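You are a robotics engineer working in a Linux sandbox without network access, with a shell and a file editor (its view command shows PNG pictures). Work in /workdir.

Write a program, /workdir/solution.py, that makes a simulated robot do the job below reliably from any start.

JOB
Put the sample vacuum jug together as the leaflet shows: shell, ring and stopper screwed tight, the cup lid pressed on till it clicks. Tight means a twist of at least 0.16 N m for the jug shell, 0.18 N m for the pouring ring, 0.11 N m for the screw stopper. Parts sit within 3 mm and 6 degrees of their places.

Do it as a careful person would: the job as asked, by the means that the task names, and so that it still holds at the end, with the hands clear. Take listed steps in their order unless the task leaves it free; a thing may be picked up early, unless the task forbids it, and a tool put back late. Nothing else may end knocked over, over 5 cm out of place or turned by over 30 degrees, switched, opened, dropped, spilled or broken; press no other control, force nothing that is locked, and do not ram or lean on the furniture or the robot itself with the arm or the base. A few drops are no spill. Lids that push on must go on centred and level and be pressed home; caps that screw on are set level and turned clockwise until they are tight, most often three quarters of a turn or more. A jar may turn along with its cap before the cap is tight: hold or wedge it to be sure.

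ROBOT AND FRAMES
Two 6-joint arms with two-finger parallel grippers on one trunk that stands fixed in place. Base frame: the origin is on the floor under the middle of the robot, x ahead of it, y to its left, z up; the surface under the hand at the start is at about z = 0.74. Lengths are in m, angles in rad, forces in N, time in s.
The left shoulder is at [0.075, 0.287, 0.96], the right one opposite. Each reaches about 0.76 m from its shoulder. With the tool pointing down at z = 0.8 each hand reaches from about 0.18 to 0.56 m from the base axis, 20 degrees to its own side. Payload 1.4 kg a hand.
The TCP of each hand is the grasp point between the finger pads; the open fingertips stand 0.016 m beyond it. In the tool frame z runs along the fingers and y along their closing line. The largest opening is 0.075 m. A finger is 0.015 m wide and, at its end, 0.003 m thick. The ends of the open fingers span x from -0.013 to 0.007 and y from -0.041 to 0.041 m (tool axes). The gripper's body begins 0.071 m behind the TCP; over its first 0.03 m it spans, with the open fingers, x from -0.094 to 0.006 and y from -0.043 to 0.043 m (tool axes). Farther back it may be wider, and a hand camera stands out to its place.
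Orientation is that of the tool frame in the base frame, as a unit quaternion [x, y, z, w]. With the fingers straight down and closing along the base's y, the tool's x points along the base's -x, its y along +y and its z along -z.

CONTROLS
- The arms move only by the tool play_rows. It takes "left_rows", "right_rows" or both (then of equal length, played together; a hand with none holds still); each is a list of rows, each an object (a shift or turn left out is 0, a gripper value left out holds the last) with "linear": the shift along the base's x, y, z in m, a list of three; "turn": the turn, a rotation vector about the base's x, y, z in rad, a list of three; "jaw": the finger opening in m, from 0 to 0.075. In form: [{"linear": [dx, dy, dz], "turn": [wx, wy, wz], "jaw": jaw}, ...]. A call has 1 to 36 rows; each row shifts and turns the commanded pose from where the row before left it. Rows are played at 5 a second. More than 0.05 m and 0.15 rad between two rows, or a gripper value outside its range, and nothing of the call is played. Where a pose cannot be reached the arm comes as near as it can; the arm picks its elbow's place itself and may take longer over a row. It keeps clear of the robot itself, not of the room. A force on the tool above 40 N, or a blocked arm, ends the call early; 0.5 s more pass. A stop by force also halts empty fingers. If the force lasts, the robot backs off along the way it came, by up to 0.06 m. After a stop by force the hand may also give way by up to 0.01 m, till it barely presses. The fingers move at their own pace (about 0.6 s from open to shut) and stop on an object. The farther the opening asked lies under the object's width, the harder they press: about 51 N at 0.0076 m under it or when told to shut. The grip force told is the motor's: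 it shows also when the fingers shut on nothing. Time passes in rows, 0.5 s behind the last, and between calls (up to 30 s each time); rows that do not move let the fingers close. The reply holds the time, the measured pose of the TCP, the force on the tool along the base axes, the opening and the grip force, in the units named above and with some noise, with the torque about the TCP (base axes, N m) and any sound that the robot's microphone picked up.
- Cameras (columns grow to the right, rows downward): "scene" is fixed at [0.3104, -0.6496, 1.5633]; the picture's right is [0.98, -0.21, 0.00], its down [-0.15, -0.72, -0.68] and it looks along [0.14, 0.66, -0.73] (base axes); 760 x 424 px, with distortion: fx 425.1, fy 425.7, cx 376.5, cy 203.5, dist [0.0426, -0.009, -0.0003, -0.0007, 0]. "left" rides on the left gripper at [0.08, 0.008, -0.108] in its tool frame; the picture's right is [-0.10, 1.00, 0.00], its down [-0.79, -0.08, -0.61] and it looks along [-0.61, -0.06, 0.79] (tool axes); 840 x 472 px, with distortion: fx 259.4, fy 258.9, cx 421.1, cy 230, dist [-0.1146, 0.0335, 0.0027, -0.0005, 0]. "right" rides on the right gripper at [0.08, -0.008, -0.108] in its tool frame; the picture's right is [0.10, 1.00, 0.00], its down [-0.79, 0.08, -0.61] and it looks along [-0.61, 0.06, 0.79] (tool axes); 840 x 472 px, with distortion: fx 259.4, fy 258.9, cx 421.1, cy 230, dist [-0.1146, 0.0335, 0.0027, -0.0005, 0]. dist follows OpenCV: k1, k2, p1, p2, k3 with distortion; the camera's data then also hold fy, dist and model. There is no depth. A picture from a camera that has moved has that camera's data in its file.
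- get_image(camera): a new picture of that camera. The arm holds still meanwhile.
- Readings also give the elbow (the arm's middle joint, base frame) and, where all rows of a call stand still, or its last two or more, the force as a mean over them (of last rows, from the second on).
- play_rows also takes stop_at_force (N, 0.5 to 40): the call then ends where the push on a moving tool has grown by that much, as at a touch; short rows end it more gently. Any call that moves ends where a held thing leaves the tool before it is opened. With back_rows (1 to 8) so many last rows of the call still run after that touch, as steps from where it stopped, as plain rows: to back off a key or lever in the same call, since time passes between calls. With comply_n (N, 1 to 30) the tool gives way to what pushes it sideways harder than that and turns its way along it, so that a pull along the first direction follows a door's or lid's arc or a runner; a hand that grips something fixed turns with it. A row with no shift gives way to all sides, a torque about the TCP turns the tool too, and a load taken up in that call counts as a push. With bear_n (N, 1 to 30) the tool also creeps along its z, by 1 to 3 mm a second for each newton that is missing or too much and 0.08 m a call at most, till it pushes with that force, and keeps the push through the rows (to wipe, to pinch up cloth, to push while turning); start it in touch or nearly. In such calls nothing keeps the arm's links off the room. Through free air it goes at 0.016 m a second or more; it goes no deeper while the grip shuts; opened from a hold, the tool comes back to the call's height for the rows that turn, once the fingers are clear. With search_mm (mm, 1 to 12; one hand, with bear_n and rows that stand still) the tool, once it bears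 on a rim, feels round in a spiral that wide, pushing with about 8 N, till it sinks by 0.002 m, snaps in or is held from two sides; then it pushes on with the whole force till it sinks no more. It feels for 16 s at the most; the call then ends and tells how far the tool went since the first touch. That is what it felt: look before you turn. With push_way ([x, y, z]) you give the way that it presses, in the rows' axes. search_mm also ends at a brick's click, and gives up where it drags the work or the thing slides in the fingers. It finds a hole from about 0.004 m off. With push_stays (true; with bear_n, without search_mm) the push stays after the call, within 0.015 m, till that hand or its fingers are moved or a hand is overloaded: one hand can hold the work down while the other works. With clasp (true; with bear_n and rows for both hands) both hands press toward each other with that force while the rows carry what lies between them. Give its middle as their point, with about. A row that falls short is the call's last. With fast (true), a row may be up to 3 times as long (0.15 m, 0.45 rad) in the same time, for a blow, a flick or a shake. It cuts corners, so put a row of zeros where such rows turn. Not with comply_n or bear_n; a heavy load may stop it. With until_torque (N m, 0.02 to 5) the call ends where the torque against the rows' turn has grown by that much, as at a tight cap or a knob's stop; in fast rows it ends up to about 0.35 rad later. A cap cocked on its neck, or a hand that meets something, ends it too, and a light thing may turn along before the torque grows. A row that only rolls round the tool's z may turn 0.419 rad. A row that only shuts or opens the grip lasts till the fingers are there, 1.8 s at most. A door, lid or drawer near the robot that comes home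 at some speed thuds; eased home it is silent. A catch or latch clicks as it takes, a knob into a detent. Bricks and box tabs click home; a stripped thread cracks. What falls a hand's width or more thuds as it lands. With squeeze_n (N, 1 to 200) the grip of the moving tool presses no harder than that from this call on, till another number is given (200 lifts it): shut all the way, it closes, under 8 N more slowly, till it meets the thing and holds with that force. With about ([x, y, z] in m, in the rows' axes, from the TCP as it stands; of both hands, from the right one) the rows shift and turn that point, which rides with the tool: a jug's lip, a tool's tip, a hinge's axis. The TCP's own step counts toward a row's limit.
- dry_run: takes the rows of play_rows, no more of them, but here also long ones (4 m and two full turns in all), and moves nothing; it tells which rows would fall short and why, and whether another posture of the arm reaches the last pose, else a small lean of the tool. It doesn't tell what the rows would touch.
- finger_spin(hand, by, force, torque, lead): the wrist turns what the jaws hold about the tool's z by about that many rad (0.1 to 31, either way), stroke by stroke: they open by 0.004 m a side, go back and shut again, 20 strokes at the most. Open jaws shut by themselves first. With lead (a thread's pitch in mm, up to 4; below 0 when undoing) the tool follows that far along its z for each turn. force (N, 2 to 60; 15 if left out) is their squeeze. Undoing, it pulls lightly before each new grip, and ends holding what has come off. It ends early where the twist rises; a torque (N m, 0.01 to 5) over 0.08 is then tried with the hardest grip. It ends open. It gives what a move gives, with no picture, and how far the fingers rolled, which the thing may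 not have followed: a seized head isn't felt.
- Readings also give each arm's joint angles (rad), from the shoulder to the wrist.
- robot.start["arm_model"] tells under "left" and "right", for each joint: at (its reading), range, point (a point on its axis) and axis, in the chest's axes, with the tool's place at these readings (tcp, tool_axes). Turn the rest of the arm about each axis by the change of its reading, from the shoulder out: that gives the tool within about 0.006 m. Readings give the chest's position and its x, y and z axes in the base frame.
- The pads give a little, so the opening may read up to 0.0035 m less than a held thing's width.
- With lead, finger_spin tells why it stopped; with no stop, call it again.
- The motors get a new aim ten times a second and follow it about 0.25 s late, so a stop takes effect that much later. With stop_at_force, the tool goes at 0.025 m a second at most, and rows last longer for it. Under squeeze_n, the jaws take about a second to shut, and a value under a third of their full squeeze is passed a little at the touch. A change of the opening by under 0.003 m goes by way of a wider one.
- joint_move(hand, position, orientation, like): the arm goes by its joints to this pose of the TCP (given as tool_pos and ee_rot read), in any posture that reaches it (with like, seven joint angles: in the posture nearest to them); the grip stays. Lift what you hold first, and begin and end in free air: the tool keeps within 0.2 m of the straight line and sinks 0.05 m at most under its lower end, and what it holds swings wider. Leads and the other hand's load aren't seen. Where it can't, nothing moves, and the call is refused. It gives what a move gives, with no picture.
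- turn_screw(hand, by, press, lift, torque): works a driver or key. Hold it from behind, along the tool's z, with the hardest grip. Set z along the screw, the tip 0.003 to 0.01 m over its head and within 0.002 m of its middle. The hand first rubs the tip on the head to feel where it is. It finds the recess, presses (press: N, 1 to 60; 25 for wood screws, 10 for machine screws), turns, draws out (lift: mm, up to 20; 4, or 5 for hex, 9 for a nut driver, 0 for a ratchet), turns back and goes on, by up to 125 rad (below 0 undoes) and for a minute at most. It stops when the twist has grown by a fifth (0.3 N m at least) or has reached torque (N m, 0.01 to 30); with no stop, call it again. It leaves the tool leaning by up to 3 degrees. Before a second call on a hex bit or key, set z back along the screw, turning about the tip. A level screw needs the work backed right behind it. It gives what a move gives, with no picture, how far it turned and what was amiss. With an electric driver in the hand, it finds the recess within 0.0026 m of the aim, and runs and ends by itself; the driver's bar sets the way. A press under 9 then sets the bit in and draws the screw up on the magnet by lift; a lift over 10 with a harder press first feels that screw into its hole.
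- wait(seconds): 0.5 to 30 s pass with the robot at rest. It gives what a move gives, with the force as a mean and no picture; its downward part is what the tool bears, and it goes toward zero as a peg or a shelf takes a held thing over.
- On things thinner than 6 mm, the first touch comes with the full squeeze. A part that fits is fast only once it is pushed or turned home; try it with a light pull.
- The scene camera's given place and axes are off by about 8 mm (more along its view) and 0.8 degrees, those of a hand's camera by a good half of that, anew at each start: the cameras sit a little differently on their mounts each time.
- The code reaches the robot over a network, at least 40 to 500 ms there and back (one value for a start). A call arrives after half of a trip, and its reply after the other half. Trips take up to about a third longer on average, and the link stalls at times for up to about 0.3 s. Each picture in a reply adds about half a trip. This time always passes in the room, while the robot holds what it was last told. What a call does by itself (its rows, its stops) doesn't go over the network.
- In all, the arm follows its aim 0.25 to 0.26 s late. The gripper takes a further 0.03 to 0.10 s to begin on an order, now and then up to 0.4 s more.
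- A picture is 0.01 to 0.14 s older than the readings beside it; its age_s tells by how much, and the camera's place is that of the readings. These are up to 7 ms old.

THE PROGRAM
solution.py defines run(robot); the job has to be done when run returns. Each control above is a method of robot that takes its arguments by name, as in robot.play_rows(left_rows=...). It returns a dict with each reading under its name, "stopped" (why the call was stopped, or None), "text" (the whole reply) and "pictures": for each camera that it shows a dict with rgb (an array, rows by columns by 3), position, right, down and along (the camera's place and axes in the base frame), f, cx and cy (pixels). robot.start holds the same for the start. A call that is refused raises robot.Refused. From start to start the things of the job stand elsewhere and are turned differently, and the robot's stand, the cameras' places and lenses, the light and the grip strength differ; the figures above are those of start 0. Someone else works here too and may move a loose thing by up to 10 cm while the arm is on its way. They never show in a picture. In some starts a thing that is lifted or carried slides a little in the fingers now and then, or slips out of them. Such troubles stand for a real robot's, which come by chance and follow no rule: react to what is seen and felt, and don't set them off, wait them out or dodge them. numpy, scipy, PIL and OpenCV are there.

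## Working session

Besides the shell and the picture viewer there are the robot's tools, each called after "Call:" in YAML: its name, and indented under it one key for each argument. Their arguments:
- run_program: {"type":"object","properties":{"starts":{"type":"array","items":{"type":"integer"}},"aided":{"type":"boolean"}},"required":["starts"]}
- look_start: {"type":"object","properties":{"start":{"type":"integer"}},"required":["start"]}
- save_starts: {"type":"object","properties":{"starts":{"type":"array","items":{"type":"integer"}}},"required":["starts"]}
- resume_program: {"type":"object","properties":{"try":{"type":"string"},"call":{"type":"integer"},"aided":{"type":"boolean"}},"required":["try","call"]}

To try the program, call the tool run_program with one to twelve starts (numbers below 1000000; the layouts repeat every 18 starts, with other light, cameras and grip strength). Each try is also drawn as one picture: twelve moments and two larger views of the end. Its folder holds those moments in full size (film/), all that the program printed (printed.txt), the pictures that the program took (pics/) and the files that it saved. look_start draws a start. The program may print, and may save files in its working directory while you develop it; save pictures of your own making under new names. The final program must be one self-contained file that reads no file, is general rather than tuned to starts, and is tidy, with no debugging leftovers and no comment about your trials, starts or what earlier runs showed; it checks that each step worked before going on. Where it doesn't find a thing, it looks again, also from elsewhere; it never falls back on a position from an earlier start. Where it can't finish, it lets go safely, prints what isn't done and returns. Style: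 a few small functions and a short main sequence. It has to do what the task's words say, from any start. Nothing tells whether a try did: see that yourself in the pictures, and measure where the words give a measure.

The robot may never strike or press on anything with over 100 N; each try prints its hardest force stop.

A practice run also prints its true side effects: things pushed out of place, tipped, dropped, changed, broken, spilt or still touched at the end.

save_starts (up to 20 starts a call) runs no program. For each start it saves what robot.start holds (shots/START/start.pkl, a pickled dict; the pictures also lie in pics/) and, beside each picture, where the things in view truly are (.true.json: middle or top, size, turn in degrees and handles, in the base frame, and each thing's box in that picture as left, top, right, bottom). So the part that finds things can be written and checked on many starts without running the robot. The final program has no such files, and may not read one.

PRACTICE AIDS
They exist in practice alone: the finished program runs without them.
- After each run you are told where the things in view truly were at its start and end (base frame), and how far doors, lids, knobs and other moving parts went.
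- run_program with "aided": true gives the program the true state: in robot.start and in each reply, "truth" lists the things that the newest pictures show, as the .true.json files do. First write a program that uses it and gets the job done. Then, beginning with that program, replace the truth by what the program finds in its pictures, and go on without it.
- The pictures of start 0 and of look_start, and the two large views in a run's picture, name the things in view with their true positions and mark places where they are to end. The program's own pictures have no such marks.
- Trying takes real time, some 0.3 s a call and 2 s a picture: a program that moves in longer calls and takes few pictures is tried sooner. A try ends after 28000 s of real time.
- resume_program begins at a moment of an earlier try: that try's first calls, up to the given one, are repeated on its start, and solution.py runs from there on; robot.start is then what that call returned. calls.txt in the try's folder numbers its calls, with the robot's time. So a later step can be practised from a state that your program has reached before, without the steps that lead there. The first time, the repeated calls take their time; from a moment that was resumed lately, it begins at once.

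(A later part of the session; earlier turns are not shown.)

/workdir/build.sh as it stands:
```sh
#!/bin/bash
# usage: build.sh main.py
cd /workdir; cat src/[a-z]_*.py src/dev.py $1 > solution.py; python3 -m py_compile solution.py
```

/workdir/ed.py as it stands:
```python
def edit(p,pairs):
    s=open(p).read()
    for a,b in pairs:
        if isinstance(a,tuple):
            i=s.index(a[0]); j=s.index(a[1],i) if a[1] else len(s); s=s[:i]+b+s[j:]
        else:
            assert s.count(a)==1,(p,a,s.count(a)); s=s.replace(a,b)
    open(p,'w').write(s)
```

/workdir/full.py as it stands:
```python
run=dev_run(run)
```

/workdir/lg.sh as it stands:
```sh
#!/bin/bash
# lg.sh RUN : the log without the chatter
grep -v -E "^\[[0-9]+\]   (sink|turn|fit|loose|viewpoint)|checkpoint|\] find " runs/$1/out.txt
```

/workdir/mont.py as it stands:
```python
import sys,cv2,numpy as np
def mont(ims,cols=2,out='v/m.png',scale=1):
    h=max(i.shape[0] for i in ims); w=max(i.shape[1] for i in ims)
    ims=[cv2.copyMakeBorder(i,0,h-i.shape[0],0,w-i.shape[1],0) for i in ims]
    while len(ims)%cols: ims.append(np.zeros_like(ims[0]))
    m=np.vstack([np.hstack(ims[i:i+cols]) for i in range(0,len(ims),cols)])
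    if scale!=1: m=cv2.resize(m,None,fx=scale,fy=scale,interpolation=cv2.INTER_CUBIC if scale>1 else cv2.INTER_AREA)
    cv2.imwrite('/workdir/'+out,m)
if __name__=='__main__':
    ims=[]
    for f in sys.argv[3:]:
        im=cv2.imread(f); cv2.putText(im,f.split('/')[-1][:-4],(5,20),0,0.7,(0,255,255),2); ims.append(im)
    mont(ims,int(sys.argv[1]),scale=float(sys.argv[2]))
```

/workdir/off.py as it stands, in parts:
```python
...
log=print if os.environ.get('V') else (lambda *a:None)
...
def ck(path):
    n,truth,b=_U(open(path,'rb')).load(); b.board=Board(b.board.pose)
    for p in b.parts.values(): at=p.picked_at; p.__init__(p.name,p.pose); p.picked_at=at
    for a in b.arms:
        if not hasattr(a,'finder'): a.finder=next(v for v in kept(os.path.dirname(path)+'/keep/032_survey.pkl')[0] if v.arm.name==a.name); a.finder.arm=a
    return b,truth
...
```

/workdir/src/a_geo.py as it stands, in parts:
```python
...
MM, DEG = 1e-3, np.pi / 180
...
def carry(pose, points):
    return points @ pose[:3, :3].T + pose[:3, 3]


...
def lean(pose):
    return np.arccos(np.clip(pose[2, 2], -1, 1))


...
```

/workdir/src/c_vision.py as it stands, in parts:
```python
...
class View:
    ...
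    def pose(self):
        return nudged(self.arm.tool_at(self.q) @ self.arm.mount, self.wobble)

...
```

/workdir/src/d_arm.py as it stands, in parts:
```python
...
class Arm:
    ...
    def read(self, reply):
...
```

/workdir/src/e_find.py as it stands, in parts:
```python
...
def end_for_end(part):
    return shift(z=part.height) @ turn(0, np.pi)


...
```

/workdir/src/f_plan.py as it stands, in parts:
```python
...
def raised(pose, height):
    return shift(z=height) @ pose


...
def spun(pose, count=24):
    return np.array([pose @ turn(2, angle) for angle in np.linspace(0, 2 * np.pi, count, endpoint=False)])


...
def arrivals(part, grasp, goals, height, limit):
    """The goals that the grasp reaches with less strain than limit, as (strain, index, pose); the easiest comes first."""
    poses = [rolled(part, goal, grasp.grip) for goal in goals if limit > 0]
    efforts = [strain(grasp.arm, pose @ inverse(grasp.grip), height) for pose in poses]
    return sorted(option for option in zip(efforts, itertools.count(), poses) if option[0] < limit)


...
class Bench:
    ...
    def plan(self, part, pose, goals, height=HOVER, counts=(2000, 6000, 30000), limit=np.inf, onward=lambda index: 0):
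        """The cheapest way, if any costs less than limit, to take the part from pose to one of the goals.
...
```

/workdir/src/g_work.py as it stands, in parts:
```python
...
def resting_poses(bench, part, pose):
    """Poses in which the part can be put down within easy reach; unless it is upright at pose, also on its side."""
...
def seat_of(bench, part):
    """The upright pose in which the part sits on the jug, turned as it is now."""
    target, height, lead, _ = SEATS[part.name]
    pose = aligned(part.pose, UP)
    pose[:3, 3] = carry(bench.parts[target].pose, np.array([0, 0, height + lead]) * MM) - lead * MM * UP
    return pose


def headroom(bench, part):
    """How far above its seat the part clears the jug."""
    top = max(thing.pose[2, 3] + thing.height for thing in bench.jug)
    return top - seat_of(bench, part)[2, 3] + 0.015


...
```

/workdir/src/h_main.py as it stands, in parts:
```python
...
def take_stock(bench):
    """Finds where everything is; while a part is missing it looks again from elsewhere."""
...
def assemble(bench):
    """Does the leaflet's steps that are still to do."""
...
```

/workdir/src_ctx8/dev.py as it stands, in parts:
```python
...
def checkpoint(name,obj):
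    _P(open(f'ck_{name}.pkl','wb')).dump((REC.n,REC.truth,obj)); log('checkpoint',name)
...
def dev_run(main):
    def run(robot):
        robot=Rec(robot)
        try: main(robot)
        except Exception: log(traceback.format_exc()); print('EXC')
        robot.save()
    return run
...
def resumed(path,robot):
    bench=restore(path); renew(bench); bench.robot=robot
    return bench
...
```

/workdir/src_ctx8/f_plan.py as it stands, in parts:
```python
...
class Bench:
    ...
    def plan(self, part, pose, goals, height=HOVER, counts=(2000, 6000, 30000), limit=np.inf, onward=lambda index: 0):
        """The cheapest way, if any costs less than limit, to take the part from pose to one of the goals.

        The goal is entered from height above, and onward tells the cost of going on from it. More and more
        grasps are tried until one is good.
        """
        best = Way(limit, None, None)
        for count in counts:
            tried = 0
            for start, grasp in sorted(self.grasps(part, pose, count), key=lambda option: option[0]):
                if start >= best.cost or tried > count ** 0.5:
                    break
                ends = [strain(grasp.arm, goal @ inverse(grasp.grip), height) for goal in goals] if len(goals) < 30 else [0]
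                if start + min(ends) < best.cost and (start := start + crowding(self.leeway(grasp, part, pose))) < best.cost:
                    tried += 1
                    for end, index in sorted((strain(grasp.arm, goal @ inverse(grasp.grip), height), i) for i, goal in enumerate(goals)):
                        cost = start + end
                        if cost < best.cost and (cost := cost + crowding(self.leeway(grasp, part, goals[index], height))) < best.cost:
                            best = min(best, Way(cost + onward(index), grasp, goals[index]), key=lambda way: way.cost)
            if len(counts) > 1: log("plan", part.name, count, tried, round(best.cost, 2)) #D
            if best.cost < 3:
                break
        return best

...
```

```bash
cd /workdir; cat src/g_work.py
```

```text
# ---------------------------------------------------------------- picking and placing

# For each part, in the leaflet's order: what it goes on and its foot's height over that one's foot; then how far above
# that seat it passes the rim that guides it, and how far at most it rests before it is screwed or pressed (mm).
SEATS = {"cushion": ("base", 3.3, 5, 2.5), "liner": ("base", 11.7, 5, 3), "seal": ("liner", 124.6, 35, 5), "shell": ("base", 9.5, 12.5, 9.4),
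         "handle": ("shell", 139.5, 28.5, 5), "ring": ("shell", 152, 16, 11.5), "stopper": ("ring", 0, 30, 11), "cup": ("ring", 20, 10, 6)}
PROBES = [(0, 0)] * 2 + [(r * MM * np.cos(2.4 * i), r * MM * np.sin(2.4 * i)) for i, r in enumerate(np.linspace(0.8, 2.6, 14))]
HANDLE_RESTS = [turn(1, 19 * DEG) @ turn(0, side * 91 * DEG) for side in (1, -1)] + [turn(1, -43.7 * DEG)]
SEEN = 0.25  # the least match at which a thing counts as seen where it is expected


def slip(arm, looseness):
    """The doubt in the pose of the part that the arm holds."""
    return doubt(np.array([1.5, 1, 1.5]) * looseness, np.array([1.5, 2, 1.5]) * looseness, arm.tool @ shift(*PAD), arm.held.pose[:3, 3])


def measure(bench, arm, loosenesses=(0.3, 1, 3)):
    """Measures in a picture, which it returns, how the part lies in the fingers.

    The farther the part would have slid, the better the picture has to bear that out.
    """
    part, view, start = arm.held, arm.look(), arm.held.pose
    view.doubt, best = WOBBLE / 10, (0.03, start)
    for looseness in loosenesses:
        part.pose = start
        match = adjust([view], {part: slip(arm, looseness)}, (max(6, 8 * looseness), 4, 2.5), bench.things, tries=200 + int(150 * looseness))[part]
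        log("  loose", looseness, round(match, 2)) #D
        if match > best[0] + 0.07 + 0.05 * (match < 0.4):
            best = match, part.pose
    match, part.pose = best
    log(" measure", part.name, round(match, 2), gap(start, part.pose) / np.repeat([MM, DEG], 3), "off truth", off_truth(part)) #D
    keep("measure_" + part.name, [view], bench) #D
    arm.grip = inverse(arm.tool) @ part.pose
    if arm.width < 0.5 * MM:
        raise Trouble(f"the {part.name} is no longer in the fingers")
    return view


def shut_on(arm, part, width):
    arm.play([], jaw=0, rest=1)
    log(" closed", arm.width, arm.force) #D
    if not max(width - 4.5 * MM, 0.5 * MM) < arm.width < width + 3 * MM:
        raise Trouble(f"the fingers have not shut on the {part.name}")


def pick(bench, part, grasp):
    """Takes the part in the fingers and lifts it."""
    arm, grip, width = grasp
    tool = part.pose @ inverse(grip)
    bench.travel(arm, arm.joints(backed(tool, HOVER)), jaw=opening(width, bench.room(arm, tool, part, width)))
    view, expected = arm.look(), part.pose
    match = refit(part, [view], bench.things)
    moved = np.linalg.norm(carry(part.pose, part.middle) - carry(expected, part.middle))
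    keep("hover_" + part.name, [view], bench) #D
    log("pick", part.name, arm.name, "width", width, "tilt", round(180 - lean(part.pose @ inverse(grip)) / DEG), "match", round(match, 2), "moved", gap(expected, part.pose) / np.repeat([MM, DEG], 3), "off truth", off_truth(part)) #D
    if match < SEEN + (0.05 if moved > 4 * MM else -0.05) or bench.leeway(grasp, part, part.pose) < -5 * MM:
        part.pose = expected
        raise Trouble(f"the {part.name} is not where it was")
    tool = part.pose @ inverse(grip)
    arm.servo(backed(tool, 0.025), PAD, 1.5 * MM)
    miss = arm.servo(tool, PAD, 0.9 * MM, 6 * MM)
    log(" at grasp", miss / np.repeat([MM, DEG], 3), arm.force, arm.trim / np.repeat([MM, DEG], 3)) #D
    if np.linalg.norm(miss[:3]) > 6 * MM:
        raise Trouble(f"the fingers do not get to the {part.name}")
    shut_on(arm, part, width)
    arm.held, arm.grip, part.picked_at = part, inverse(arm.tool) @ part.pose, part.pose
    arm.glide(raised(tool, HOVER), step=0.012)
    measure(bench, arm, (1, 3))


def release(bench, arm):
    """Opens the fingers, at first only a little so that nothing rolls off, and draws the hand back."""
    part, width = arm.held, arm.width
    arm.glide(arm.tool, press=1.5)
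    arm.held = None
    arm.play([], jaw=opening(width, 0.0025), rest=4)
    arm.play([], jaw=opening(width, bench.room(arm, arm.tool, part, width)), rest=1)
    arm.glide(backed(arm.tool, HOVER))


def sink(arm, goal, rim=-1.0):
    """Lowers the held part towards goal until it rests on something; returns how far above goal it is.

    It is kept centred on the way, most carefully at the height of the rim that it has to pass. Both the lag
    behind the command and the force count as resistance, since friction in the joints can feign either.
    """
    tool, point = goal @ inverse(arm.grip), arm.grip[:3, 3]
    miss, weights = arm.miss(tool, point), [arm.force[2]]
    height, pauses, resistance = -miss[2], 10, 0
    while resistance < 1 and height > -0.02:
        above_rim = -miss[2] - rim
        at_rim = -1.5 * MM < above_rim < 5 * MM and resistance < 0.55
        if at_rim and np.hypot(*miss[:2]) > 0.4 * MM + 0.2 * max(above_rim, 0) and pauses:
            pauses -= 1
        else:
            height -= 1.5 * MM if at_rim else np.clip(max(above_rim, min(-above_rim, -miss[2])) / 4, 2 * MM, 5 * MM)
        arm.glide(raised(tool, height))
        miss = arm.miss(tool, point)
        resistance = (-miss[2] - height) / 0.011 + np.clip(arm.force[2] - np.mean(weights), 0, 3.5) / 5.5
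        log("  sink", round(height / MM, 1), round(resistance, 2), miss / np.repeat([MM, DEG], 3), arm.force, arm.moment) #D
        if resistance < 0.55:
            arm.trim[:2] += 0.6 * miss[:2]
        if resistance < 0.25:
            weights.append(arm.force[2])
    return -miss[2]


def set_down(bench, arm, goal):
    """Puts the held part down on the table at goal and notes how it has come to lie."""
    part = arm.held
    bench.travel(arm, arm.joints(raised(goal @ inverse(arm.grip), HOVER)))
    measure(bench, arm)
    arm.servo(raised(goal @ inverse(arm.grip), 0.01), arm.grip[:3, 3], 1.5 * MM)
    sink(arm, goal)
    release(bench, arm)
    view = arm.look()
    match = refit(part, [view], bench.things, tilt=3)
    keep("down_" + part.name, [view], bench) #D
    log("set down", part.name, round(match, 2), off_truth(part)) #D
    if match < SEEN + 0.1:
        raise Trouble(f"the {part.name} has not stayed where it was put")
    come_to_rest(part, bench.board)
    bench.travel(arm, PARKED)


def resting_poses(bench, part, pose):
    """Poses in which the part can be put down within easy reach; unless it is upright at pose, also on its side."""
    attitudes = HANDLE_RESTS if part.name == "handle" else [np.eye(4), turn(1, np.pi / 2)][:1 + (lean(pose) > 45 * DEG)]
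    poses = []
    for attitude in attitudes:
        centred = shift(*-carry(attitude, part.middle)) @ attitude
        skin = carry(centred, part.skin)
        for spot in bench.free_spots(part, np.hypot(skin[:, 0], skin[:, 1]).max(), 10):
            poses += [turned @ centred for turned in spun(shift(*spot + (4 * MM - skin[:, 2].min()) * UP), 12)]
    return np.array(poses)


def put_back(bench, arm):
    """Lifts the held part clear and puts it on the table, if possible where it was picked up."""
    def cost(pose):
        effort = strain(arm, pose @ inverse(arm.grip), HOVER) + 5 * (pose is not part.picked_at) + 10 * lies(part, pose)
        return effort if effort == np.inf else effort + crowding(bench.leeway(Grasp(arm, arm.grip, arm.width), part, pose))

    part = arm.held
    for _ in range(10):
        distances = bench.distances(arm, arm.q, arm.width, part, arm.grip)
        if distances.pop("robot") < 0.012 or min(distances.values()) > 0.012 or arm.slack(raised(arm.tool, 0.02)) < 0:
            break
        arm.glide(raised(arm.tool, 0.02), step=0.01)
    poses = [rolled(part, pose, arm.grip) for pose in resting_poses(bench, part, part.picked_at)]
    if carry(part.picked_at, part.skin)[:, 2].min() < BOARD_Z + 5 * MM and not bench.over_jug(part.picked_at):
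        poses.append(part.picked_at)
    set_down(bench, arm, min(poses, key=cost))


def fetch(bench, part, goals, height=HOVER):
    """Picks the part up so that it can go to one of the goals, first putting it elsewhere if that helps; returns the way."""
    for _ in range(3):
        way = bench.plan(part, part.pose, goals, height)
        if way.cost > 3.5:
            stops = resting_poses(bench, part, part.pose)
            onward = functools.cache(lambda index: 1 + bench.plan(part, stops[index], goals, height, (400,), 6).cost)
            relay = bench.plan(part, part.pose, stops, limit=way.cost, onward=onward)
            if relay.grasp:
                pick(bench, part, relay.grasp)
                set_down(bench, relay.grasp.arm, relay.goal)
                continue
        if not way.grasp:
            break
        pick(bench, part, way.grasp)
        return way
    raise Trouble(f"the {part.name} is out of reach")


# ---------------------------------------------------------------- setting a part on the jug

@contextlib.contextmanager
def undone_on_trouble(record):
    """Strikes the last entry off the record if what is done within fails."""
    try:
        yield
    except Trouble:
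        record.pop()
        raise


def place(things, poses):
    for thing, pose in zip(things, poses):
        thing.pose = pose


def seat_of(bench, part):
    """The upright pose in which the part sits on the jug, turned as it is now."""
    target, height, lead, _ = SEATS[part.name]
    pose = aligned(part.pose, UP)
    pose[:3, 3] = carry(bench.parts[target].pose, np.array([0, 0, height + lead]) * MM) - lead * MM * UP
    return pose


def headroom(bench, part):
    """How far above its seat the part clears the jug."""
    top = max(thing.pose[2, 3] + thing.height for thing in bench.jug)
    return top - seat_of(bench, part)[2, 3] + 0.015


def seated(bench, part):
    """Whether the part, as last seen, is centred, level and down on its seat."""
    x, y, z = (part.pose - seat_of(bench, part))[:3, 3]
    rest = 3 * MM if part in bench.fastened else SEATS[part.name][3] * MM
    return np.hypot(x, y) < 4 * MM and -5 * MM < z < rest + 1.5 * MM and lean(part.pose) < 6 * DEG


def side_views(bench, arm, part):
    """Pictures, taken from two sides by the arm, of where the part meets the jug."""
    other, views = bench.other(arm), []
    for q in bench.viewpoints(arm, part.pose[:3, 3], [*bench.jug, part]):
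        bench.travel(arm, q, jaw=0.075)
        views.append(arm.look())
        views[-1].doubt, views[-1].blockers = 5 * WOBBLE, [Balls(np.vstack(other.body(other.q, other.width)))]
        adjust(views[-1:], {part: doubt(0, 0), bench.jug[0]: doubt(0, 0)}, (12, 4), bench.things, tries=300)
    bench.travel(arm, PARKED)
    return views


def fit_jug(bench, members, point, views, reach, part, spread):
    """Corrects the jug's place by how some of its members show around point in the views, and the part's pose within spread.

    Returns how well the members and the part match.
    """
    step = (bench.board.floor(bench.jug[0].pose[:3, 3]) - bench.jug[0].pose[2, 3]) * UP
    group, riders = Group(shift(*point), members), [part] * (part in bench.jug)
    for thing in [group, *riders]:
        thing.pose = shift(*step) @ thing.pose
    others = [thing for thing in bench.things if thing not in members]
    doubts = {group: doubt((reach / 3, reach / 3, 0.2 if riders else 1.8), (0.3, 0.3, 0)), part: spread}
    match = adjust(views, doubts, (reach, 4, 2.5), others, tries=300, riders=riders)
    step, pose = group.pose[:3, 3] - point, part.pose
    log(" jug", [part.name for part in members][-1], len(views), np.round(list(match.values()), 2), step / MM) #D
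    if max(match[thing] for thing in [group, *riders]) > SEEN:
        bench.move_jug(step)
    part.pose = pose
    return match[group], match[part]


def align(bench, arm, members, reach, watched):
    """Measures the held part against members of the jug; if watched, or if they don't show, the other hand looks too."""
    part = arm.held
    views = side_views(bench, bench.other(arm), part) if watched else []
    views.append(measure(bench, arm))
    keep("align_" + part.name, views, bench) #D
    seen = fit_jug(bench, members, seat_of(bench, part)[:3, 3], views, reach, part, slip(arm, 0.5))[0] > SEEN
    log(" aligned", part.name, "est", gap(seat_of(bench, part), part.pose)[:3] / MM, "true", true_gap(part), "off truth", off_truth(part)) #D
    arm.grip = inverse(arm.tool) @ part.pose
    return seen or not watched and align(bench, arm, members, reach, True)


def offer(bench, arm, goal):
    """Brings the held part over the jug and lowers it, centred, until it rests on its seat."""
    def hover(height, tolerance):
        arm.servo(raised(seat_of(bench, part), height) @ inverse(arm.grip), arm.grip[:3, 3], tolerance)

    part = arm.held
    target, (lead, rest) = bench.parts[SEATS[part.name][0]], np.array(SEATS[part.name][2:]) * MM
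    tall = part.height > 0.1
    bench.travel(arm, arm.joints(raised(goal @ inverse(arm.grip), headroom(bench, part) + 0.015)))
    if not align(bench, arm, bench.jug, 14, tall):
        raise Trouble("the jug is not where it was")
    if headroom(bench, part) > lead + 0.02:
        hover(headroom(bench, part) - 0.008, 1 * MM)
    for attempt, offset in enumerate(PROBES):
        if attempt:
            arm.glide(raised(seat_of(bench, part), lead + 0.03) @ inverse(arm.grip))
        hover(lead + 0.012, 1.2 * MM)
        if attempt in (0, 1, 5, 10):
            align(bench, arm, [target], 5, tall or attempt > 0)
        left = sink(arm, shift(*offset) @ seat_of(bench, part), lead)
        log(" rests", part.name, attempt, left / MM) #D
        if left < rest:
            return
    raise Trouble(f"the {part.name} does not go on")


def sits(bench, part, views):
    """Whether the views show the part on its seat; if so, the places of both the part and the jug are brought up to date."""
    def height():
        return max(0, (part.pose - seat_of(bench, part))[2, 3])

    keep("inspect_" + part.name, views, bench) #D
    poses, fits, last = [thing.pose for thing in bench.jug], [], height()
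    for start in (last, 0)[:1 + (last > 2 * MM)]:
        place(bench.jug, poses)
        part.pose = raised(seat_of(bench, part), start)
        matches = fit_jug(bench, bench.jug[:-1], carry(part.pose, part.middle * UP), views, 10, part, doubt((0.8, 0.8, 2.5), (1.2, 1.2, 0)))
        fits.append((matches, [thing.pose for thing in bench.jug]))
    (rest, match), fitted = max(fits, key=lambda fit: sum(fit[0]))
    place(bench.jug, fitted)
    log("inspect", part.name, views[0].arm.name, round(match, 2), gap(seat_of(bench, part), part.pose)[:3] / MM, off_truth(part)) #D
    if (max(rest, match) if part.name in TIGHT else match) > SEEN and seated(bench, part):
        part.pose = raised(seat_of(bench, part), height())
        return True
    place(bench.jug, poses)
    return False


def inspect(bench, arm, part):
    """Looks whether the part sits on the jug, in doubt also with the other hand; returns the pictures."""
    if sits(bench, part, views := [arm.look()]) or sits(bench, part, views := side_views(bench, bench.other(arm), part)):
        return views
    raise Trouble(f"the {part.name} does not sit on the jug")


def find_bow(bench, views):
    """Notes which way the handle points, since the jug may have turned."""
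    handle = bench.parts.get("handle")
    if handle in bench.jug:
        best_fit(handle, spun(seat_of(bench, handle), 36), views, bench.things, tilt=1)
        log("bow", off_truth(handle)) #D
        handle.pose = seat_of(bench, handle)


def mount(bench, part):
    """Sets the part on the jug; the base, which is the first, goes where both hands reach it well."""
    if not bench.jug:
        way = fetch(bench, part, [pose for spot in bench.free_spots(part, part.radius, 1) for pose in spun(shift(*spot))])
        set_down(bench, way.grasp.arm, way.goal)
        if lean(part.pose) > 1e-3:
            raise Trouble(f"the {part.name} does not stand flat")
        bench.jug.append(part)
        return
    _, (arm, _, _), goal = fetch(bench, part, spun(seat_of(bench, part)), headroom(bench, part))
    offer(bench, arm, goal)
    release(bench, arm)
    for hand in bench.arms:
        hand.heard = ""
    bench.jug.append(part)
    with undone_on_trouble(bench.jug):
        inspect(bench, arm, part)
    bench.travel(arm, PARKED)


# ---------------------------------------------------------------- screwing and pressing

TIGHT = {"shell": 0.16, "ring": 0.18, "stopper": 0.11}  # N m
PRESSES = [10, 16, 22, 28]  # N


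def overhead(part, yaw, height=0.0):
    """The tool pose that holds the part on the jug from straight above."""
    return shift(*part.pose[:3, 3]) @ inverse(grip_on(yaw, 0, 0, (GRIPS[part.name][0][2] + 2) * MM + height))


def clear_beside_jug(bench, arm, tool):
    """Whether the arm, at that tool pose, keeps clear of all but the jug."""
    distances = bench.distances(arm, arm.joints(tool), 0.075)
    return all(distance > 0.012 for thing, distance in distances.items() if thing not in bench.jug)


def widest_stroke(bench, part):
    """The arm that best turns the part from above, and the yaws of its stroke."""
    def free(arm, tool):
        return arm.slack(tool) > 0.06 and clear_beside_jug(bench, arm, tool)

    strokes = [(arm, list(yaws)) for arm in bench.arms for good, yaws in
               itertools.groupby(np.arange(240, -240, -4) * DEG, lambda yaw: free(arm, overhead(part, yaw))) if good]
    arm, yaws = max(strokes, key=lambda option: len(option[1]), default=(None, []))
    if len(yaws) < 16:
        raise Trouble(f"there is no room to turn the {part.name}")
    return arm, yaws


def roll(arm, part, start, end):
    """Turns the open hand around the part."""
    arm.play([arm.aim(overhead(part, yaw)) for yaw in np.linspace(start, end, 2 + int(abs(end - start) / 0.13))], rest=1)


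def stroke(arm, part, yaws, idle, presses):
    """Turns the part through the yaws; returns the last yaw reached and whether the part is tight.

    The jug is held by pressing it on the table. Whenever it begins to turn along, the next of the presses is taken.
    """
    twists, yaws = [], list(yaws)
    while len(yaws) > 3:
        del yaws[:3 if presses == PRESSES else 1]
        arm.glide(overhead(part, yaws[0]), 0.008, presses[0])
        twists.append(arm.moment[2] - idle)
        log("  turn", round(yaws[0] / DEG), presses[0], round(twists[-1], 3), arm.miss(overhead(part, yaws[0]), PAD) / np.repeat([MM, DEG], 3), arm.force) #D
        if arm.miss(overhead(part, yaws[0]), PAD)[2] > (4 + presses[0] / 5) * MM:
            break
        twist = np.mean(twists[-3:])
        if len(twists) > 2 and twist > 0.07:
            if twist > TIGHT[part.name] + (0.08 if presses[1:] else 0.03):
                log("TIGHT", part.name, round(twist, 3), presses[0], round(idle, 3)) #D
                return yaws[0], True
            if presses[1:]:
                del presses[0], twists[:]
    return yaws[0], False


def screw(bench, part):
    """Turns the part clockwise, stroke by stroke, until it is tight; returns the arm."""
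    arm, yaws = widest_stroke(bench, part)
    width, presses, idle = GRIPS[part.name][0][0] * MM, list(PRESSES), []
    yaw = entry = max(yaws[3:-3], key=lambda yaw: arm.slack(overhead(part, yaw, 0.03)))
    bench.travel(arm, arm.joints(overhead(part, entry, 0.03)), jaw=opening(width, 0.008))
    log("screw", part.name, arm.name, np.array([yaws[0], entry, yaws[-1]]) / DEG) #D
    inspect(bench, arm, part)
    arm.servo(overhead(part, entry), PAD, 1.5 * MM)
    for _ in range(0, 450, len(yaws)):
        roll(arm, part, yaw, yaws[0])
        inspect(bench, arm, part)
        arm.servo(overhead(part, yaws[0]), PAD, 0.9 * MM)
        for yaw in yaws[1:4]:
            arm.glide(overhead(part, yaw))
            idle.append(arm.moment[2])
        shut_on(arm, part, width)
        yaw, tight = stroke(arm, part, yaws[3:], np.mean(idle), presses)
        arm.glide(arm.tool, 0.008)
        bench.move_jug(-arm.miss(overhead(part, yaw), PAD)[:2])
        arm.play([], jaw=opening(width, 0.007), rest=1)
        if tight:
            roll(arm, part, yaw, entry)
            arm.glide(overhead(part, entry, 0.03))
            return arm
    raise Trouble(f"the {part.name} does not come tight")


def press_home(bench, part):
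    """Presses on the part with both fingertips, to either side of its middle, harder and harder until it clicks; returns the arm."""
    def touching(yaw, height=0.0):
        return shift(*part.pose[:3, 3]) @ inverse(grip_on(yaw, 15 * DEG, 0, part.height + height)) @ shift(-5 * MM)

    options = [(strain(arm, touching(yaw, 0.02)), arm, yaw) for arm in bench.arms for yaw in np.arange(-180, 180, 10) * DEG]
    effort, arm, yaw = min(options, key=lambda option: option[0] if clear_beside_jug(bench, option[1], touching(option[2])) else np.inf)
    if effort == np.inf:
        raise Trouble(f"there is no room to press the {part.name}")
    bench.travel(arm, arm.joints(touching(yaw, 0.02)), jaw=part.radius)
    inspect(bench, arm, part)
    arm.servo(touching(yaw, 4 * MM), PAD, 1 * MM)
    for press in range(3, 31, 3):
        arm.glide(touching(yaw), 0.008, press)
        log("  press", press, arm.miss(touching(yaw), PAD) / np.repeat([MM, DEG], 3), arm.force) #D
        if press >= 18 and any(sound in hand.heard for sound in ("snap", "click") for hand in bench.arms):
            arm.glide(touching(yaw, 0.02), 0.008)
            return arm
    raise Trouble(f"the {part.name} does not click")


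def fasten(bench, part):
    """Screws or presses the part on, and looks whether it has gone all the way down."""
    arm = (screw if part.name in TIGHT else press_home)(bench, part)
    bench.fastened.append(part)
    with undone_on_trouble(bench.fastened):
        find_bow(bench, inspect(bench, arm, part))
    part.pose = seat_of(bench, part)
    bench.travel(arm, PARKED)
```

```bash
cd /workdir; cat src/h_main.py src/dev.py; cat t74.py t75.py t62.py t18.py
```

```text
# ---------------------------------------------------------------- the job

STEPS = ["base", *SEATS]
BY_SIZE = ["shell", "base", "cushion", "cup", "liner", "ring", "stopper", "handle", "seal"]
MOST_TROUBLES = 20


def survey(bench, aside):
    """Pictures of the table from both hands, with the shoulders turned aside from their usual angles."""
    views = []
    for arm in bench.arms:
        for q in SURVEY:
            arm.swing([q + (aside, 0, 0, 0, 0, 0)], jaw=0.075, rest=1)
            views.append(arm.look())
        arm.swing([PARKED])
    return views


def calibrate(bench):
    """Finds the board and the parts, and from them the errors of the arms and their cameras."""
    for arm in bench.arms:
        arm.swing([PARKED])
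    views = survey(bench, 0)
    for arm in bench.arms:
        own = [view for view in views if view.arm is arm]
        balance(arm, own)
        fit_mount(arm, own)
    board = rough_calibration(views, bench.arms)
    if adjust(views, {board: doubt((20, 20, 0), (0, 0, 5))}, (24, 12, 6, 3), arms=bench.arms)[board] < SEEN:
        raise Trouble("the work board is not seen clearly")
    bench.board = board
    locate(bench, views)
    doubts = {part: doubt((5, 5, 0), 0) if lean(part.pose) < 1e-3 else doubt((3, 3, 2), 2) for part in bench.parts.values()}
    match = adjust(views, {board: doubt((5, 5, 0), (0, 0, 1)), **doubts}, (6, 3, 3), arms=bench.arms)
    log("board", round(match[board], 2), [arm.errors[:6] / DEG for arm in bench.arms]) #D
    for part in bench.parts.values(): log(part.name, round(match[part], 2), off_truth(part)) #D
    keep("survey", views, bench) #D


def locate_jug(bench, views):
    """Finds the jug by its tallest part; a part that no longer stands is struck off it, with all that came later."""
    while bench.jug:
        tallest = max(bench.jug, key=lambda part: part.height)
        before, others = tallest.pose, [thing for thing in bench.things if thing not in bench.jug]
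        match = best_fit(tallest, [before], views, bench.things, tilt=1)
        if match < FOUND:
            match = find(tallest, views, others, (before - bench.jug[0].pose)[2, 3])
        log("jug", tallest.name, round(match, 2), gap(before, tallest.pose)[:3] / MM, off_truth(tallest)) #D
        if match > FOUND - 0.1 and lean(tallest.pose) < 8 * DEG:
            step, tallest.pose = carry(tallest.pose, tallest.middle) - carry(before, tallest.middle), before
            bench.move_jug(step)
            return find_bow(bench, views)
        del bench.jug[bench.jug.index(tallest):]
        bench.fastened = [part for part in bench.fastened if part in bench.jug]


def is_on_jug(bench, part, views):
    """Whether the part, last known over the jug, is seen on its seat and not better somewhere on the table."""
    if not (part and bench.over_jug(part.pose)):
        return False
    lead, rest = np.array(SEATS[part.name][2:]) * MM
    match = best_fit(part, [part.pose] + [raised(seat_of(bench, part), height) for height in (0, 0.7 * rest, lead)], views, bench.things, tilt=3)
    log("on jug?", part.name, round(match, 2), gap(seat_of(bench, part), part.pose)[:3] / MM, off_truth(part)) #D
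    return match > FOUND - 0.1 and seated(bench, part) and find(Thing(part.name), views, bench.things) < max(match, FOUND)


def locate(bench, views, least=FOUND):
    """Brings the places of the jug and of the loose parts up to date; a part that is not found has none."""
    locate_jug(bench, views)
    if bench.jug and needs_fastening(bench, bench.jug[-1].name):
        bench.jug.pop()
    due = STEPS[len(bench.jug):][:1]
    if due and is_on_jug(bench, bench.parts.get(due[0]), views):
        bench.jug.append(bench.parts[due[0]])
    lost = {name: Thing(name) for name in BY_SIZE if name not in bench.parts}
    for name, part in list(bench.parts.items()):
        if part not in bench.jug and (name in due or best_fit(part, [part.pose], views, bench.things) < FOUND + 0.05):
            lost[name] = bench.parts.pop(name)
    for name in sorted(lost, key=BY_SIZE.index):
        if find(lost[name], views, bench.things) > least:
            bench.parts[name] = lost[name]
        log("find", name, name in bench.parts, name in bench.parts and off_truth(lost[name])) #D
    for part in bench.parts.values():
        if part not in bench.jug:
            come_to_rest(part, bench.board)
    keep("locate", views, bench) #D


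def withdraw(bench):
    """Puts back what the hands still hold and takes them clear of the work."""
    reply = bench.robot.wait(seconds=1)
    for arm in bench.arms:
        arm.read(reply)
    for arm in bench.arms if bench.board else ():
        if arm.held and arm.width > 0.5 * MM:
            put_back(bench, arm)
        arm.held = None
        if bench.clearance(arm, arm.q, arm.width) < 0.012:
            release(bench, arm)
        bench.travel(arm, PARKED)


def take_stock(bench):
    """Finds where everything is; while a part is missing it looks again from elsewhere."""
    if bench.board is None:
        calibrate(bench)
    else:
        withdraw(bench)
        locate(bench, survey(bench, RANDOM.uniform(-0.1, 0.1)))
    for aside, least in ((0.22, FOUND - 0.05), (-0.22, FOUND - 0.1)):
        if len(bench.parts) < len(STEPS):
            locate(bench, survey(bench, aside), least)


def needs_fastening(bench, name):
    return name in (*TIGHT, "cup") and bench.parts.get(name) not in bench.fastened


def assemble(bench):
    """Does the leaflet's steps that are still to do."""
    for name in STEPS:
        if name not in bench.parts:
            raise Trouble(f"the {name} is not found")
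        if bench.parts[name] not in bench.jug:
            mount(bench, bench.parts[name])
            checkpoint(name + "_on", bench) #D
        if needs_fastening(bench, name):
            fasten(bench, bench.parts[name])
            checkpoint(name + "_fast", bench) #D


def run(robot):
    bench = Bench(robot)
    for _ in range(MOST_TROUBLES):
        try:
            take_stock(bench)
            checkpoint(f"stock{_}", bench) #D
            assemble(bench)
            print("The jug is put together.")
            return
        except (Trouble, robot.Refused) as trouble:
            print(f"Trouble: {trouble}.")
            log("TROUBLE", trouble); checkpoint(f"trouble{_}", bench) #D
            if _ >= 8: break #D
    with contextlib.suppress(Trouble, robot.Refused):
        withdraw(bench)
    print("Not done:", ", ".join(name for name in STEPS if bench.parts.get(name) not in bench.jug or needs_fastening(bench, name)))


import pickle,time,sys,os,traceback
np.set_printoptions(precision=3,suppress=True,linewidth=200)
OUT=None
REC=None
def log(*a):
    global OUT
    if OUT is None: OUT=open('out.txt','w')
    print(f'[{REC.n if REC else 0}]',*a,file=OUT,flush=True)
def _rec(): return REC
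class Rec:
    """dev wrapper: records calls, keeps the newest truth"""
    def __init__(s,robot,n=0):
        global REC
        s.r=robot; s.start=robot.start; s.Refused=robot.Refused; s.log=[]; s.n=n; s.truth={}; REC=s; s.note(robot.start)
    def note(s,r):
        for t in r.get('truth') or []: s.truth[TRUE_NAMES.get(t['name'],t['name'])]=dict(t,call=s.n)
    def __reduce__(s): return (_rec,())
    def __getattr__(s,n):
        if n.startswith('__'): raise AttributeError(n)
        def f(**k):
            r=getattr(s.r,n)(**k); s.n+=1; s.log.append((n,k,r if s.n<=32 else {a:b for a,b in r.items() if a!='pictures'})); s.note(r); return r
        return f
    def save(s): pickle.dump((s.start,s.log),open('rec.pkl','wb'))
TRUE_NAMES={'rubber cushion':'cushion','silvered glass liner':'liner','neck seal':'seal','jug handle':'handle','jug shell':'shell','pouring ring':'ring','screw stopper':'stopper','cup lid':'cup','jug base':'base','grey work board':'board'}
class _P(pickle.Pickler):
    def persistent_id(s,o):
        if isinstance(o,type) and o.__name__ in globals() and globals()[o.__name__] is o and o.__module__==Thing.__module__: return o.__name__
        if isinstance(o,Rec): return 'REC'
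    def reducer_override(s,o):
        if type(o).__module__==Thing.__module__ and not isinstance(o,(type,Rec)) and hasattr(o,'__dict__') and not callable(o):
            return (object.__new__,(type(o),),o.__dict__)
        return NotImplemented
class _U(pickle.Unpickler):
    def persistent_load(s,n): return globals()[n]
def checkpoint(name,obj):
    _P(open(f'ck_{name}.pkl','wb')).dump((REC.n,REC.truth,obj)); log('checkpoint',name)
def restore(path):
    n,truth,obj=_U(open(path,'rb')).load()
    if REC is not None: REC.n=n; REC.truth=truth
    return obj
def off_truth(part):
    t=REC.truth.get(part.name)
    if t is None: return None
    return f"{(carry(part.pose,part.middle)-t['centre'])/MM} lean {lean(part.pose)/DEG:.1f}/{t['tilt']} age {REC.n-t['call']}"
def true_gap(part):
    a,b=REC.truth.get(part.name),REC.truth.get('base')
    if a and b: return f"{(np.array(a['centre'])-b['centre'])[:2]/MM} (mid est {(carry(part.pose,part.middle)-carry(BENCH[0].jug[0].pose,np.zeros(3)))[:2]/MM}) ages {REC.n-a['call']},{REC.n-b['call']}"
BENCH=[None]
def keep(tag,views,bench):
    os.makedirs('keep',exist_ok=True); BENCH[0]=bench
    _P(open(f'keep/{REC.n:03d}_{tag}.pkl','wb')).dump((REC.n,REC.truth,(views,bench.things)))
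def from_truth(bench,names):
    for n in names:
        t=REC.truth[n]; p=bench.parts.get(n) or Thing(n); c=np.array(t['centre'])
        if t['tilt']>45: p.pose=shift(*c)@turn(2,t['yaw']*DEG)@turn(1,np.pi/2)@shift(z=-p.height/2)
        else: p.pose=shift(*c)@turn(1,-t['tilt']*DEG)@shift(z=-p.height/2)
        bench.parts[n]=p
def dev_run(main):
    def run(robot):
        robot=Rec(robot)
        try: main(robot)
        except Exception: log(traceback.format_exc()); print('EXC')
        robot.save()
    return run
def renew(bench):
    """rebuild the things of a checkpoint with the present shapes"""
    bench.board=Board(bench.board.pose)
    for a in bench.arms:
        if not hasattr(a,'finder'): w=a.width; a.width=0.075; a.finder=View(a,REC.start['pictures'][a.name]); a.width=w
    for p in bench.parts.values(): at=p.picked_at; p.__init__(p.name,p.pose); p.picked_at=at
def resumed(path,robot):
    bench=restore(path); renew(bench); bench.robot=robot
    return bench
def sound(arm): return [l for l in arm.reply['text'].split('\n') if not l.startswith(('left','right','chest','clock'))]
from off import *
# turn-over plans for upturned parts
b,truth=ck('runs/018_start87/ck_stock3.pkl'); cup=b.parts['cup']; at=cup.pose[:2,3].copy(); full=list(b.jug)
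for n in sys.argv[1:]:
    p=b.parts[n]; keep_=p.pose; b.jug=full[:STEPS.index(n)]; cup.pose=shift(0.6,-0.4,0.749)
    for xy in (at,(0.45,-0.1)):
        p.pose=shift(*xy,b.board.floor(np.array([*xy,0])))@end_for_end(p)
        goals=spun(seat_of(b,p)); h=headroom(b,p)
        hidden={k:b.parts.pop(k) for k in STEPS[STEPS.index(n)+1:]}
        for i in range(3):
            t=time.time(); way=b.plan(p,p.pose,goals,h)
            tilt=lambda g:(g.arm.name,round(np.arccos(-g.grip[2,2])/DEG))
            print(n,'direct',round(way.cost,1),way.grasp and tilt(way.grasp),round(time.time()-t),end=' | ')
            if way.cost<=3.5: break
            stops=resting_poses(b,p,p.pose)
            onward=functools.cache(lambda index:1+b.plan(p,stops[index],goals,h,(400,),6).cost)
            relay=b.plan(p,p.pose,stops,limit=way.cost,onward=onward)
            print('relay',round(relay.cost,1),relay.grasp and (tilt(relay.grasp),carry(relay.goal,p.middle),round(lean(relay.goal)/DEG)),round(time.time()-t))
            if not relay.grasp: break
            p.pose=raised(relay.goal,-4*MM)
        print(); b.parts.update(hidden)
    p.pose=keep_
from off import *
import cProfile,pstats
b,truth=ck('runs/018_start87/ck_stock3.pkl'); p=b.parts['cup']; p.pose=p.pose@end_for_end(p); goals=spun(seat_of(b,p)); h=headroom(b,p)
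def go():
    print(b.plan(p,p.pose,goals,h,(2000,)).cost)
    stops=resting_poses(b,p,p.pose); print(len(stops))
    onward=functools.cache(lambda index:1+b.plan(p,stops[index],goals,h,(400,),6).cost)
    r=b.plan(p,p.pose,stops,counts=(100,),onward=onward); print(r.cost,r.goal is not None and lean(r.goal),onward.cache_info())
cProfile.run('go()','/tmp/prof'); pstats.Stats('/tmp/prof').sort_stats('cumtime').print_stats(16)
from off import *
# relay for the lying liner
for run in sys.argv[1:]:
    b,truth=ck(f'runs/{run}/ck_cushion_on.pkl'); p=b.parts['liner']; goals=spun(seat_of(b,p)); h=headroom(b,p)
    for i in range(3):
        t=time.time(); way=b.plan(p,p.pose,goals,h)
        tilt=lambda g:(g.arm.name,round(np.arccos(-g.grip[2,2])/DEG*np.sign(-g.grip[0,2])))
        print(run,'direct',way.cost,way.grasp and tilt(way.grasp),round(time.time()-t))
        if way.cost<=3.5: break
        stops=resting_poses(b,p,p.pose)
        onward=functools.cache(lambda index:1+b.plan(p,stops[index],goals,h,(400,),6).cost)
        relay=b.plan(p,p.pose,stops,limit=way.cost,onward=onward)
        print('  relay',relay.cost,relay.grasp and (tilt(relay.grasp),carry(relay.goal,p.middle),relay.goal[:3,2]),round(time.time()-t))
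        if not relay.grasp: break
        p.pose=raised(relay.goal,-4*MM)
from off import *
for run in sys.argv[1:]:
    arms,views,truth,board=calibrated(run); things=[board]; o=run+' '; t0=time.time()
    for n in ('shell','base','cushion','cup','liner','ring','stopper','handle','seal'):
        p=Thing(n); m=find(p,views,things)
        e=np.linalg.norm(carry(p.pose,p.middle)-truth[n]['centre'])/MM; dt=lean(p.pose)/DEG-truth[n]['tilt']
        bad=e>(6 if n!='handle' else 15) or abs(dt)>8
        if m>0.35: things.append(p)
        o+=f"{n[:3]} {m:.2f} {e:.0f}mm {dt:+.0f}{' BAD' if bad else ''}| "
    print(o,round(time.time()-t0))
    pickle.dump({t.name:t.pose for t in things},open(f'runs/{run}/found.pkl','wb'))
import resource; print("peak MB",resource.getrusage(0).ru_maxrss//1024)
```

```bash
cd /workdir; ./lg.sh 018_start87 | grep -n -E "checkpoint|TROUBLE|find cup" | tail -30; cat > t76.py <<'E'
from off import *
for i in range(0,9):
    try: b,truth=ck(f'runs/018_start87/ck_stock{i}.pkl')
    except Exception as e: print(i,e); continue
    c=b.parts.get('cup'); print(i,c and (round(lean(c.pose)/DEG),carry(c.pose,c.middle)),truth['cup']['centre'],truth['cup']['tilt'],truth['cup']['call'])
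E
python3 t76.py
```

```text
62:[200] TROUBLE the shell is not where it was
205:[808] TROUBLE the left arm was stopped: a pose is out of reach
207:[811] TROUBLE the right arm was stopped: stopped in row 36 (right hand): the held thing left the tool; the commanded pose is now the measured one
251:[1107] TROUBLE the cup does not go on
275:[1261] TROUBLE the left arm was stopped: stopped in row 1 (left hand): the force on the tool passed its limit at 41 N (the readings are from after the stop); the commanded pose is now the measured one
0 (16, array([ 0.38 , -0.46 ,  0.764])) [0.382, -0.46, 0.763] 15 32
1 (16, array([ 0.38 , -0.46 ,  0.764])) [0.382, -0.46, 0.763] 15 232
2 [Errno 2] No such file or directory: 'runs/018_start87/ck_stock2.pkl'
3 (90, array([ 0.429, -0.444,  0.776])) [0.431, -0.444, 0.776] 90 847
4 (0, array([ 0.278, -0.122,  0.757])) [0.279, -0.123, 0.757] 180 1157
5 [Errno 2] No such file or directory: 'runs/018_start87/ck_stock5.pkl'
6 [Errno 2] No such file or directory: 'runs/018_start87/ck_stock6.pkl'
7 [Errno 2] No such file or directory: 'runs/018_start87/ck_stock7.pkl'
8 [Errno 2] No such file or directory: 'runs/018_start87/ck_stock8.pkl'
```

```bash
cd /workdir; cat > t75.py <<'E'
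from off import *
b,truth=ck('runs/018_start87/ck_stock4.pkl'); p=b.parts['cup']; p.pose=p.pose@end_for_end(p); goals=spun(seat_of(b,p)); h=headroom(b,p)
for i in range(3):
    t=time.time(); way=b.plan(p,p.pose,goals,h)
    tilt=lambda g:(g.arm.name,round(np.arccos(-g.grip[2,2])/DEG))
    print('direct',round(way.cost,1),way.grasp and tilt(way.grasp),round(time.time()-t),flush=True)
    if way.cost<=3.5: break
    stops=resting_poses(b,p,p.pose)
    onward=functools.cache(lambda index:1+b.plan(p,stops[index],goals,h,(400,),6).cost)
    relay=b.plan(p,p.pose,stops,limit=way.cost,onward=onward)
    print('relay',round(relay.cost,1),relay.grasp and (tilt(relay.grasp),carry(relay.goal,p.middle),round(lean(relay.goal)/DEG)),round(time.time()-t),onward.cache_info(),flush=True)
    if not relay.grasp: break
    p.pose=raised(relay.goal,-4*MM)
E
./build.sh full.py; (OMP_NUM_THREADS=1 timeout 500 python3 t75.py > /tmp/a.txt 2>&1 &  OMP_NUM_THREADS=1 timeout 500 python3 t62.py 017_start70 017_start66 016_start42 > /tmp/b.txt 2>&1; wait); cat /tmp/a.txt /tmp/b.txt; cat off.py | head -30
```

```text
direct 1.3 ('left', 133) 1
/workdir/src/f_plan.py:174: RuntimeWarning: invalid value encountered in scalar subtract
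  ends = arrivals(part, grasp, goals, height, best.cost - start)
017_start70 direct inf None 29
  relay 16.872130404820737 (('right', -93), array([0.3  , 0.14 , 0.784]), array([-0., -1.,  0.])) 79
017_start70 direct 2.938976086290138 ('left', 64) 1
017_start66 direct 4.60150230885246 ('left', 77) 10
  relay 4.60150230885246 None 57
016_start42 direct inf None 20
  relay 10.866356640059916 (('left', -100), array([0.3  , 0.24 , 0.784]), array([0., 1., 0.])) 67
016_start42 direct 1.3094105924535204 ('left', 42) 1
# offline helpers: load src modules and recorded runs
import pickle,time,glob,sys,os
for f in sorted(glob.glob('/workdir/src/[a-z]_*.py')): exec(compile(open(f).read(),f,'exec'))
from mont import mont
log=print if os.environ.get('V') else (lambda *a:None)
np.set_printoptions(precision=3,suppress=True,linewidth=200)
NAMES={'rubber cushion':'cushion','silvered glass liner':'liner','neck seal':'seal','jug handle':'handle','jug shell':'shell','pouring ring':'ring','screw stopper':'stopper','cup lid':'cup','jug base':'base','grey work board':'board'}
class Fake:
    def __init__(s,start): s.start=start
def load(run,upto=None):
    start,calls=pickle.load(open(f'/workdir/runs/{run}/rec.pkl','rb'))
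    arms=[Arm(Fake(start),n) for n in SIDE]
    views=[];truth={};scene=None
    for n,k,r in [("s",{},start)]+calls[:upto]:
        for t in r.get('truth',[]) or []:
            if t['name'] in NAMES: truth[NAMES[t['name']]]=t
        if 'left_tool_pos' in r:
            for a in arms: a.read(r)
        if n=='get_image':
            if k['camera']=='scene': scene=r['pictures']['scene']
            else:
                a=arms[k['camera']=='right']; views.append(View(a,r['pictures'][a.name]))
    return arms,views,truth,scene
def draw(view,things,scale=1,crop=None,col=(0,255,255),mask=True):
    im=np.ascontiguousarray(np.clip(view.rgb*view.arm.gain,0,255).astype('uint8')[:,:,::-1])
    o=np.zeros(2)
    if crop is not None:
        o=np.array(crop[:2]); M=np.array([[scale,0,-o[0]*scale],[0,scale,-o[1]*scale]],float)
        im=cv2.warpAffine(im,M,(int(crop[2]*scale),int(crop[3]*scale)),flags=cv2.INTER_CUBIC)
    elif scale!=1: im=cv2.warpAffine(im,np.array([[scale,0,0],[0,scale,0]],float),(int(840*scale),int(472*scale)),flags=cv2.INTER_CUBIC)
```

```bash
cd /workdir; python3 - <<'E'
from ed import edit
edit('src/f_plan.py',[('''                ends = arrivals(part, grasp, goals, height, best.cost - start)
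''','''                ends = arrivals(part, grasp, goals, height, best.cost - start) if start < best.cost else []
'''),('''for goal in goals if limit > 0]''','''for goal in goals]''')])
E
cat e12.py; cat > e13.py <<'E'
def run(robot):
    bench=resumed('/workdir/runs/018_start87/ck_stock4.pkl',robot)
    for a in bench.arms: a.read(robot.start)
    for _ in range(3):
        try:
            take_stock(bench); checkpoint(f"stock{_}", bench)
            assemble(bench); print('done'); return
        except Trouble as t:
            print(t); log('TROUBLE',t)
run=dev_run(run)
E
./build.sh e13.py; tail -3 runs/018_start87/calls.txt; grep -n "checkpoint stock" runs/018_start87/out.txt; (OMP_NUM_THREADS=1 timeout 550 python3 t18.py 018_start87 018_start80 018_start77 018_start72 > /tmp/a.txt 2>&1 &  OMP_NUM_THREADS=1 timeout 550 python3 t18.py 018_start82 018_start83 018_start84 018_start85 > /tmp/b.txt 2>&1; wait); cat /tmp/a.txt /tmp/b.txt; ls runs | tail -14
```

```text
def main(robot):
    bench=Bench(robot); arm=bench.arms[0]
    for a in bench.arms: a.swing([PARKED])
    T0=tool_pose((0.28,0.02,0.99),-0.9,20*DEG)
    arm.swing([joints_for(1,T0)],rest=1)
    rng=np.random.default_rng(0)
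    def J(q): return links(1,q)[-1]
    def rock(T,a,b): return nudged(T,np.r_[0,0,0,a,b,0])
    s=np.array([1,1,1,-1,1,0])
    methods={
     'direct':lambda T,q:[T],
     'dither':lambda T,q:[J(q+s*a*DEG*(-1)**i) for i,a in enumerate((0.7,0.6,0.5,0.4,0.3,0.2,0.1))]+[T],
     'updown':lambda T,q:[raised(T,0.01),raised(T,0.01),T],
     'updownslow':lambda T,q:[raised(T,h) for h in (0.01,0.01,0.008,0.006,0.004,0.002,0)],
     'joint1':lambda T,q:[J(q-s*DEG),J(q-s*DEG),T],
     'rock':lambda T,q:[rock(T,a*DEG*np.cos(i*np.pi/2),a*DEG*np.sin(i*np.pi/2)) for i,a in enumerate(np.linspace(2,0,13))],
     'rock1':lambda T,q:[rock(T,1.5*DEG,1.5*DEG)]*2+[T],
    }
    for name,m in methods.items():
        res=[]
        for k in range(14):
            T=shift(*rng.uniform(-1.5,1.5,2)*MM,rng.uniform(-1,1)*MM)@T0
            arm.play(m(T,joints_for(1,T)))
            res.append(np.r_[gap(T,arm.reading)[:3]/MM,(arm.q-joints_for(1,T))[:5]/DEG])
        res=np.array(res[1:]); log(name,'mean',res.mean(0),'sd',res.std(0))
run=dev_run(main)
1278 1745.5 s play_rows
1279 1746.5 s play_rows
1280 1747.6 s play_rows
31:[32] checkpoint stock0
189:[232] checkpoint stock1
687:[847] checkpoint stock3
831:[1157] checkpoint stock4
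018_start87 she 0.60 1mm +0| bas 0.54 2mm +0| cus 0.64 1mm +1| cup 0.78 2mm +1| lin 0.53 1mm +1| rin 0.74 2mm +0| sto 0.78 3mm +1| han 0.73 1mm -0| sea 0.81 1mm +1|  82
018_start80 she 0.56 2mm +0| bas 0.53 2mm +0| cus 0.68 1mm +1| cup 0.90 2mm +0| lin 0.53 0mm +1| rin 0.53 2mm +1| sto 0.75 1mm +1| han 0.65 4mm -0| sea 0.75 1mm +0|  89
018_start77 she 0.66 2mm +0| bas 0.56 3mm +0| cus 0.76 1mm +0| cup 0.91 1mm +0| lin 0.55 1mm +1| rin 0.72 1mm +0| sto 0.71 1mm +1| han 0.66 1mm -0| sea 0.85 1mm +0|  80
018_start72 she 0.59 2mm +0| bas 0.54 2mm +0| cus 0.64 2mm +0| cup 0.90 2mm +0| lin 0.54 1mm +1| rin 0.62 3mm +2| sto 0.77 3mm +1| han 0.67 2mm -0| sea 0.76 2mm +1|  84
peak MB 251
018_start82 she 0.71 1mm +0| bas 0.67 2mm +0| cus 0.68 2mm +1| cup 0.91 1mm +1| lin 0.63 1mm +1| rin 0.70 0mm -0| sto 0.78 2mm +1| han 0.79 1mm -0| sea 0.83 2mm +1|  75
018_start83 she 0.57 2mm +0| bas 0.59 1mm +1| cus 0.68 2mm +1| cup 0.87 2mm +0| lin 0.53 1mm +1| rin 0.55 1mm +0| sto 0.70 2mm +2| han 0.70 1mm +0| sea 0.81 2mm +1|  78
018_start84 she 0.62 2mm +0| bas 0.59 3mm +1| cus 0.64 2mm -0| cup 0.88 2mm +1| lin 0.43 1mm -1| rin 0.64 1mm +1| sto 0.79 2mm +1| han 0.69 3mm +0| sea 0.84 1mm +0|  82
018_start85 she 0.63 1mm -0| bas 0.57 2mm +0| cus 0.70 1mm +0| cup 0.89 1mm +0| lin 0.56 0mm +1| rin 0.59 1mm +0| sto 0.77 2mm +1| han 0.73 1mm -0| sea 0.83 1mm +1|  72
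peak MB 251
017_start70
017_start71
018_start72
018_start73
018_start75
018_start77
018_start80
018_start82
018_start83
018_start84
018_start85
018_start87
018_start88
018_start89
```

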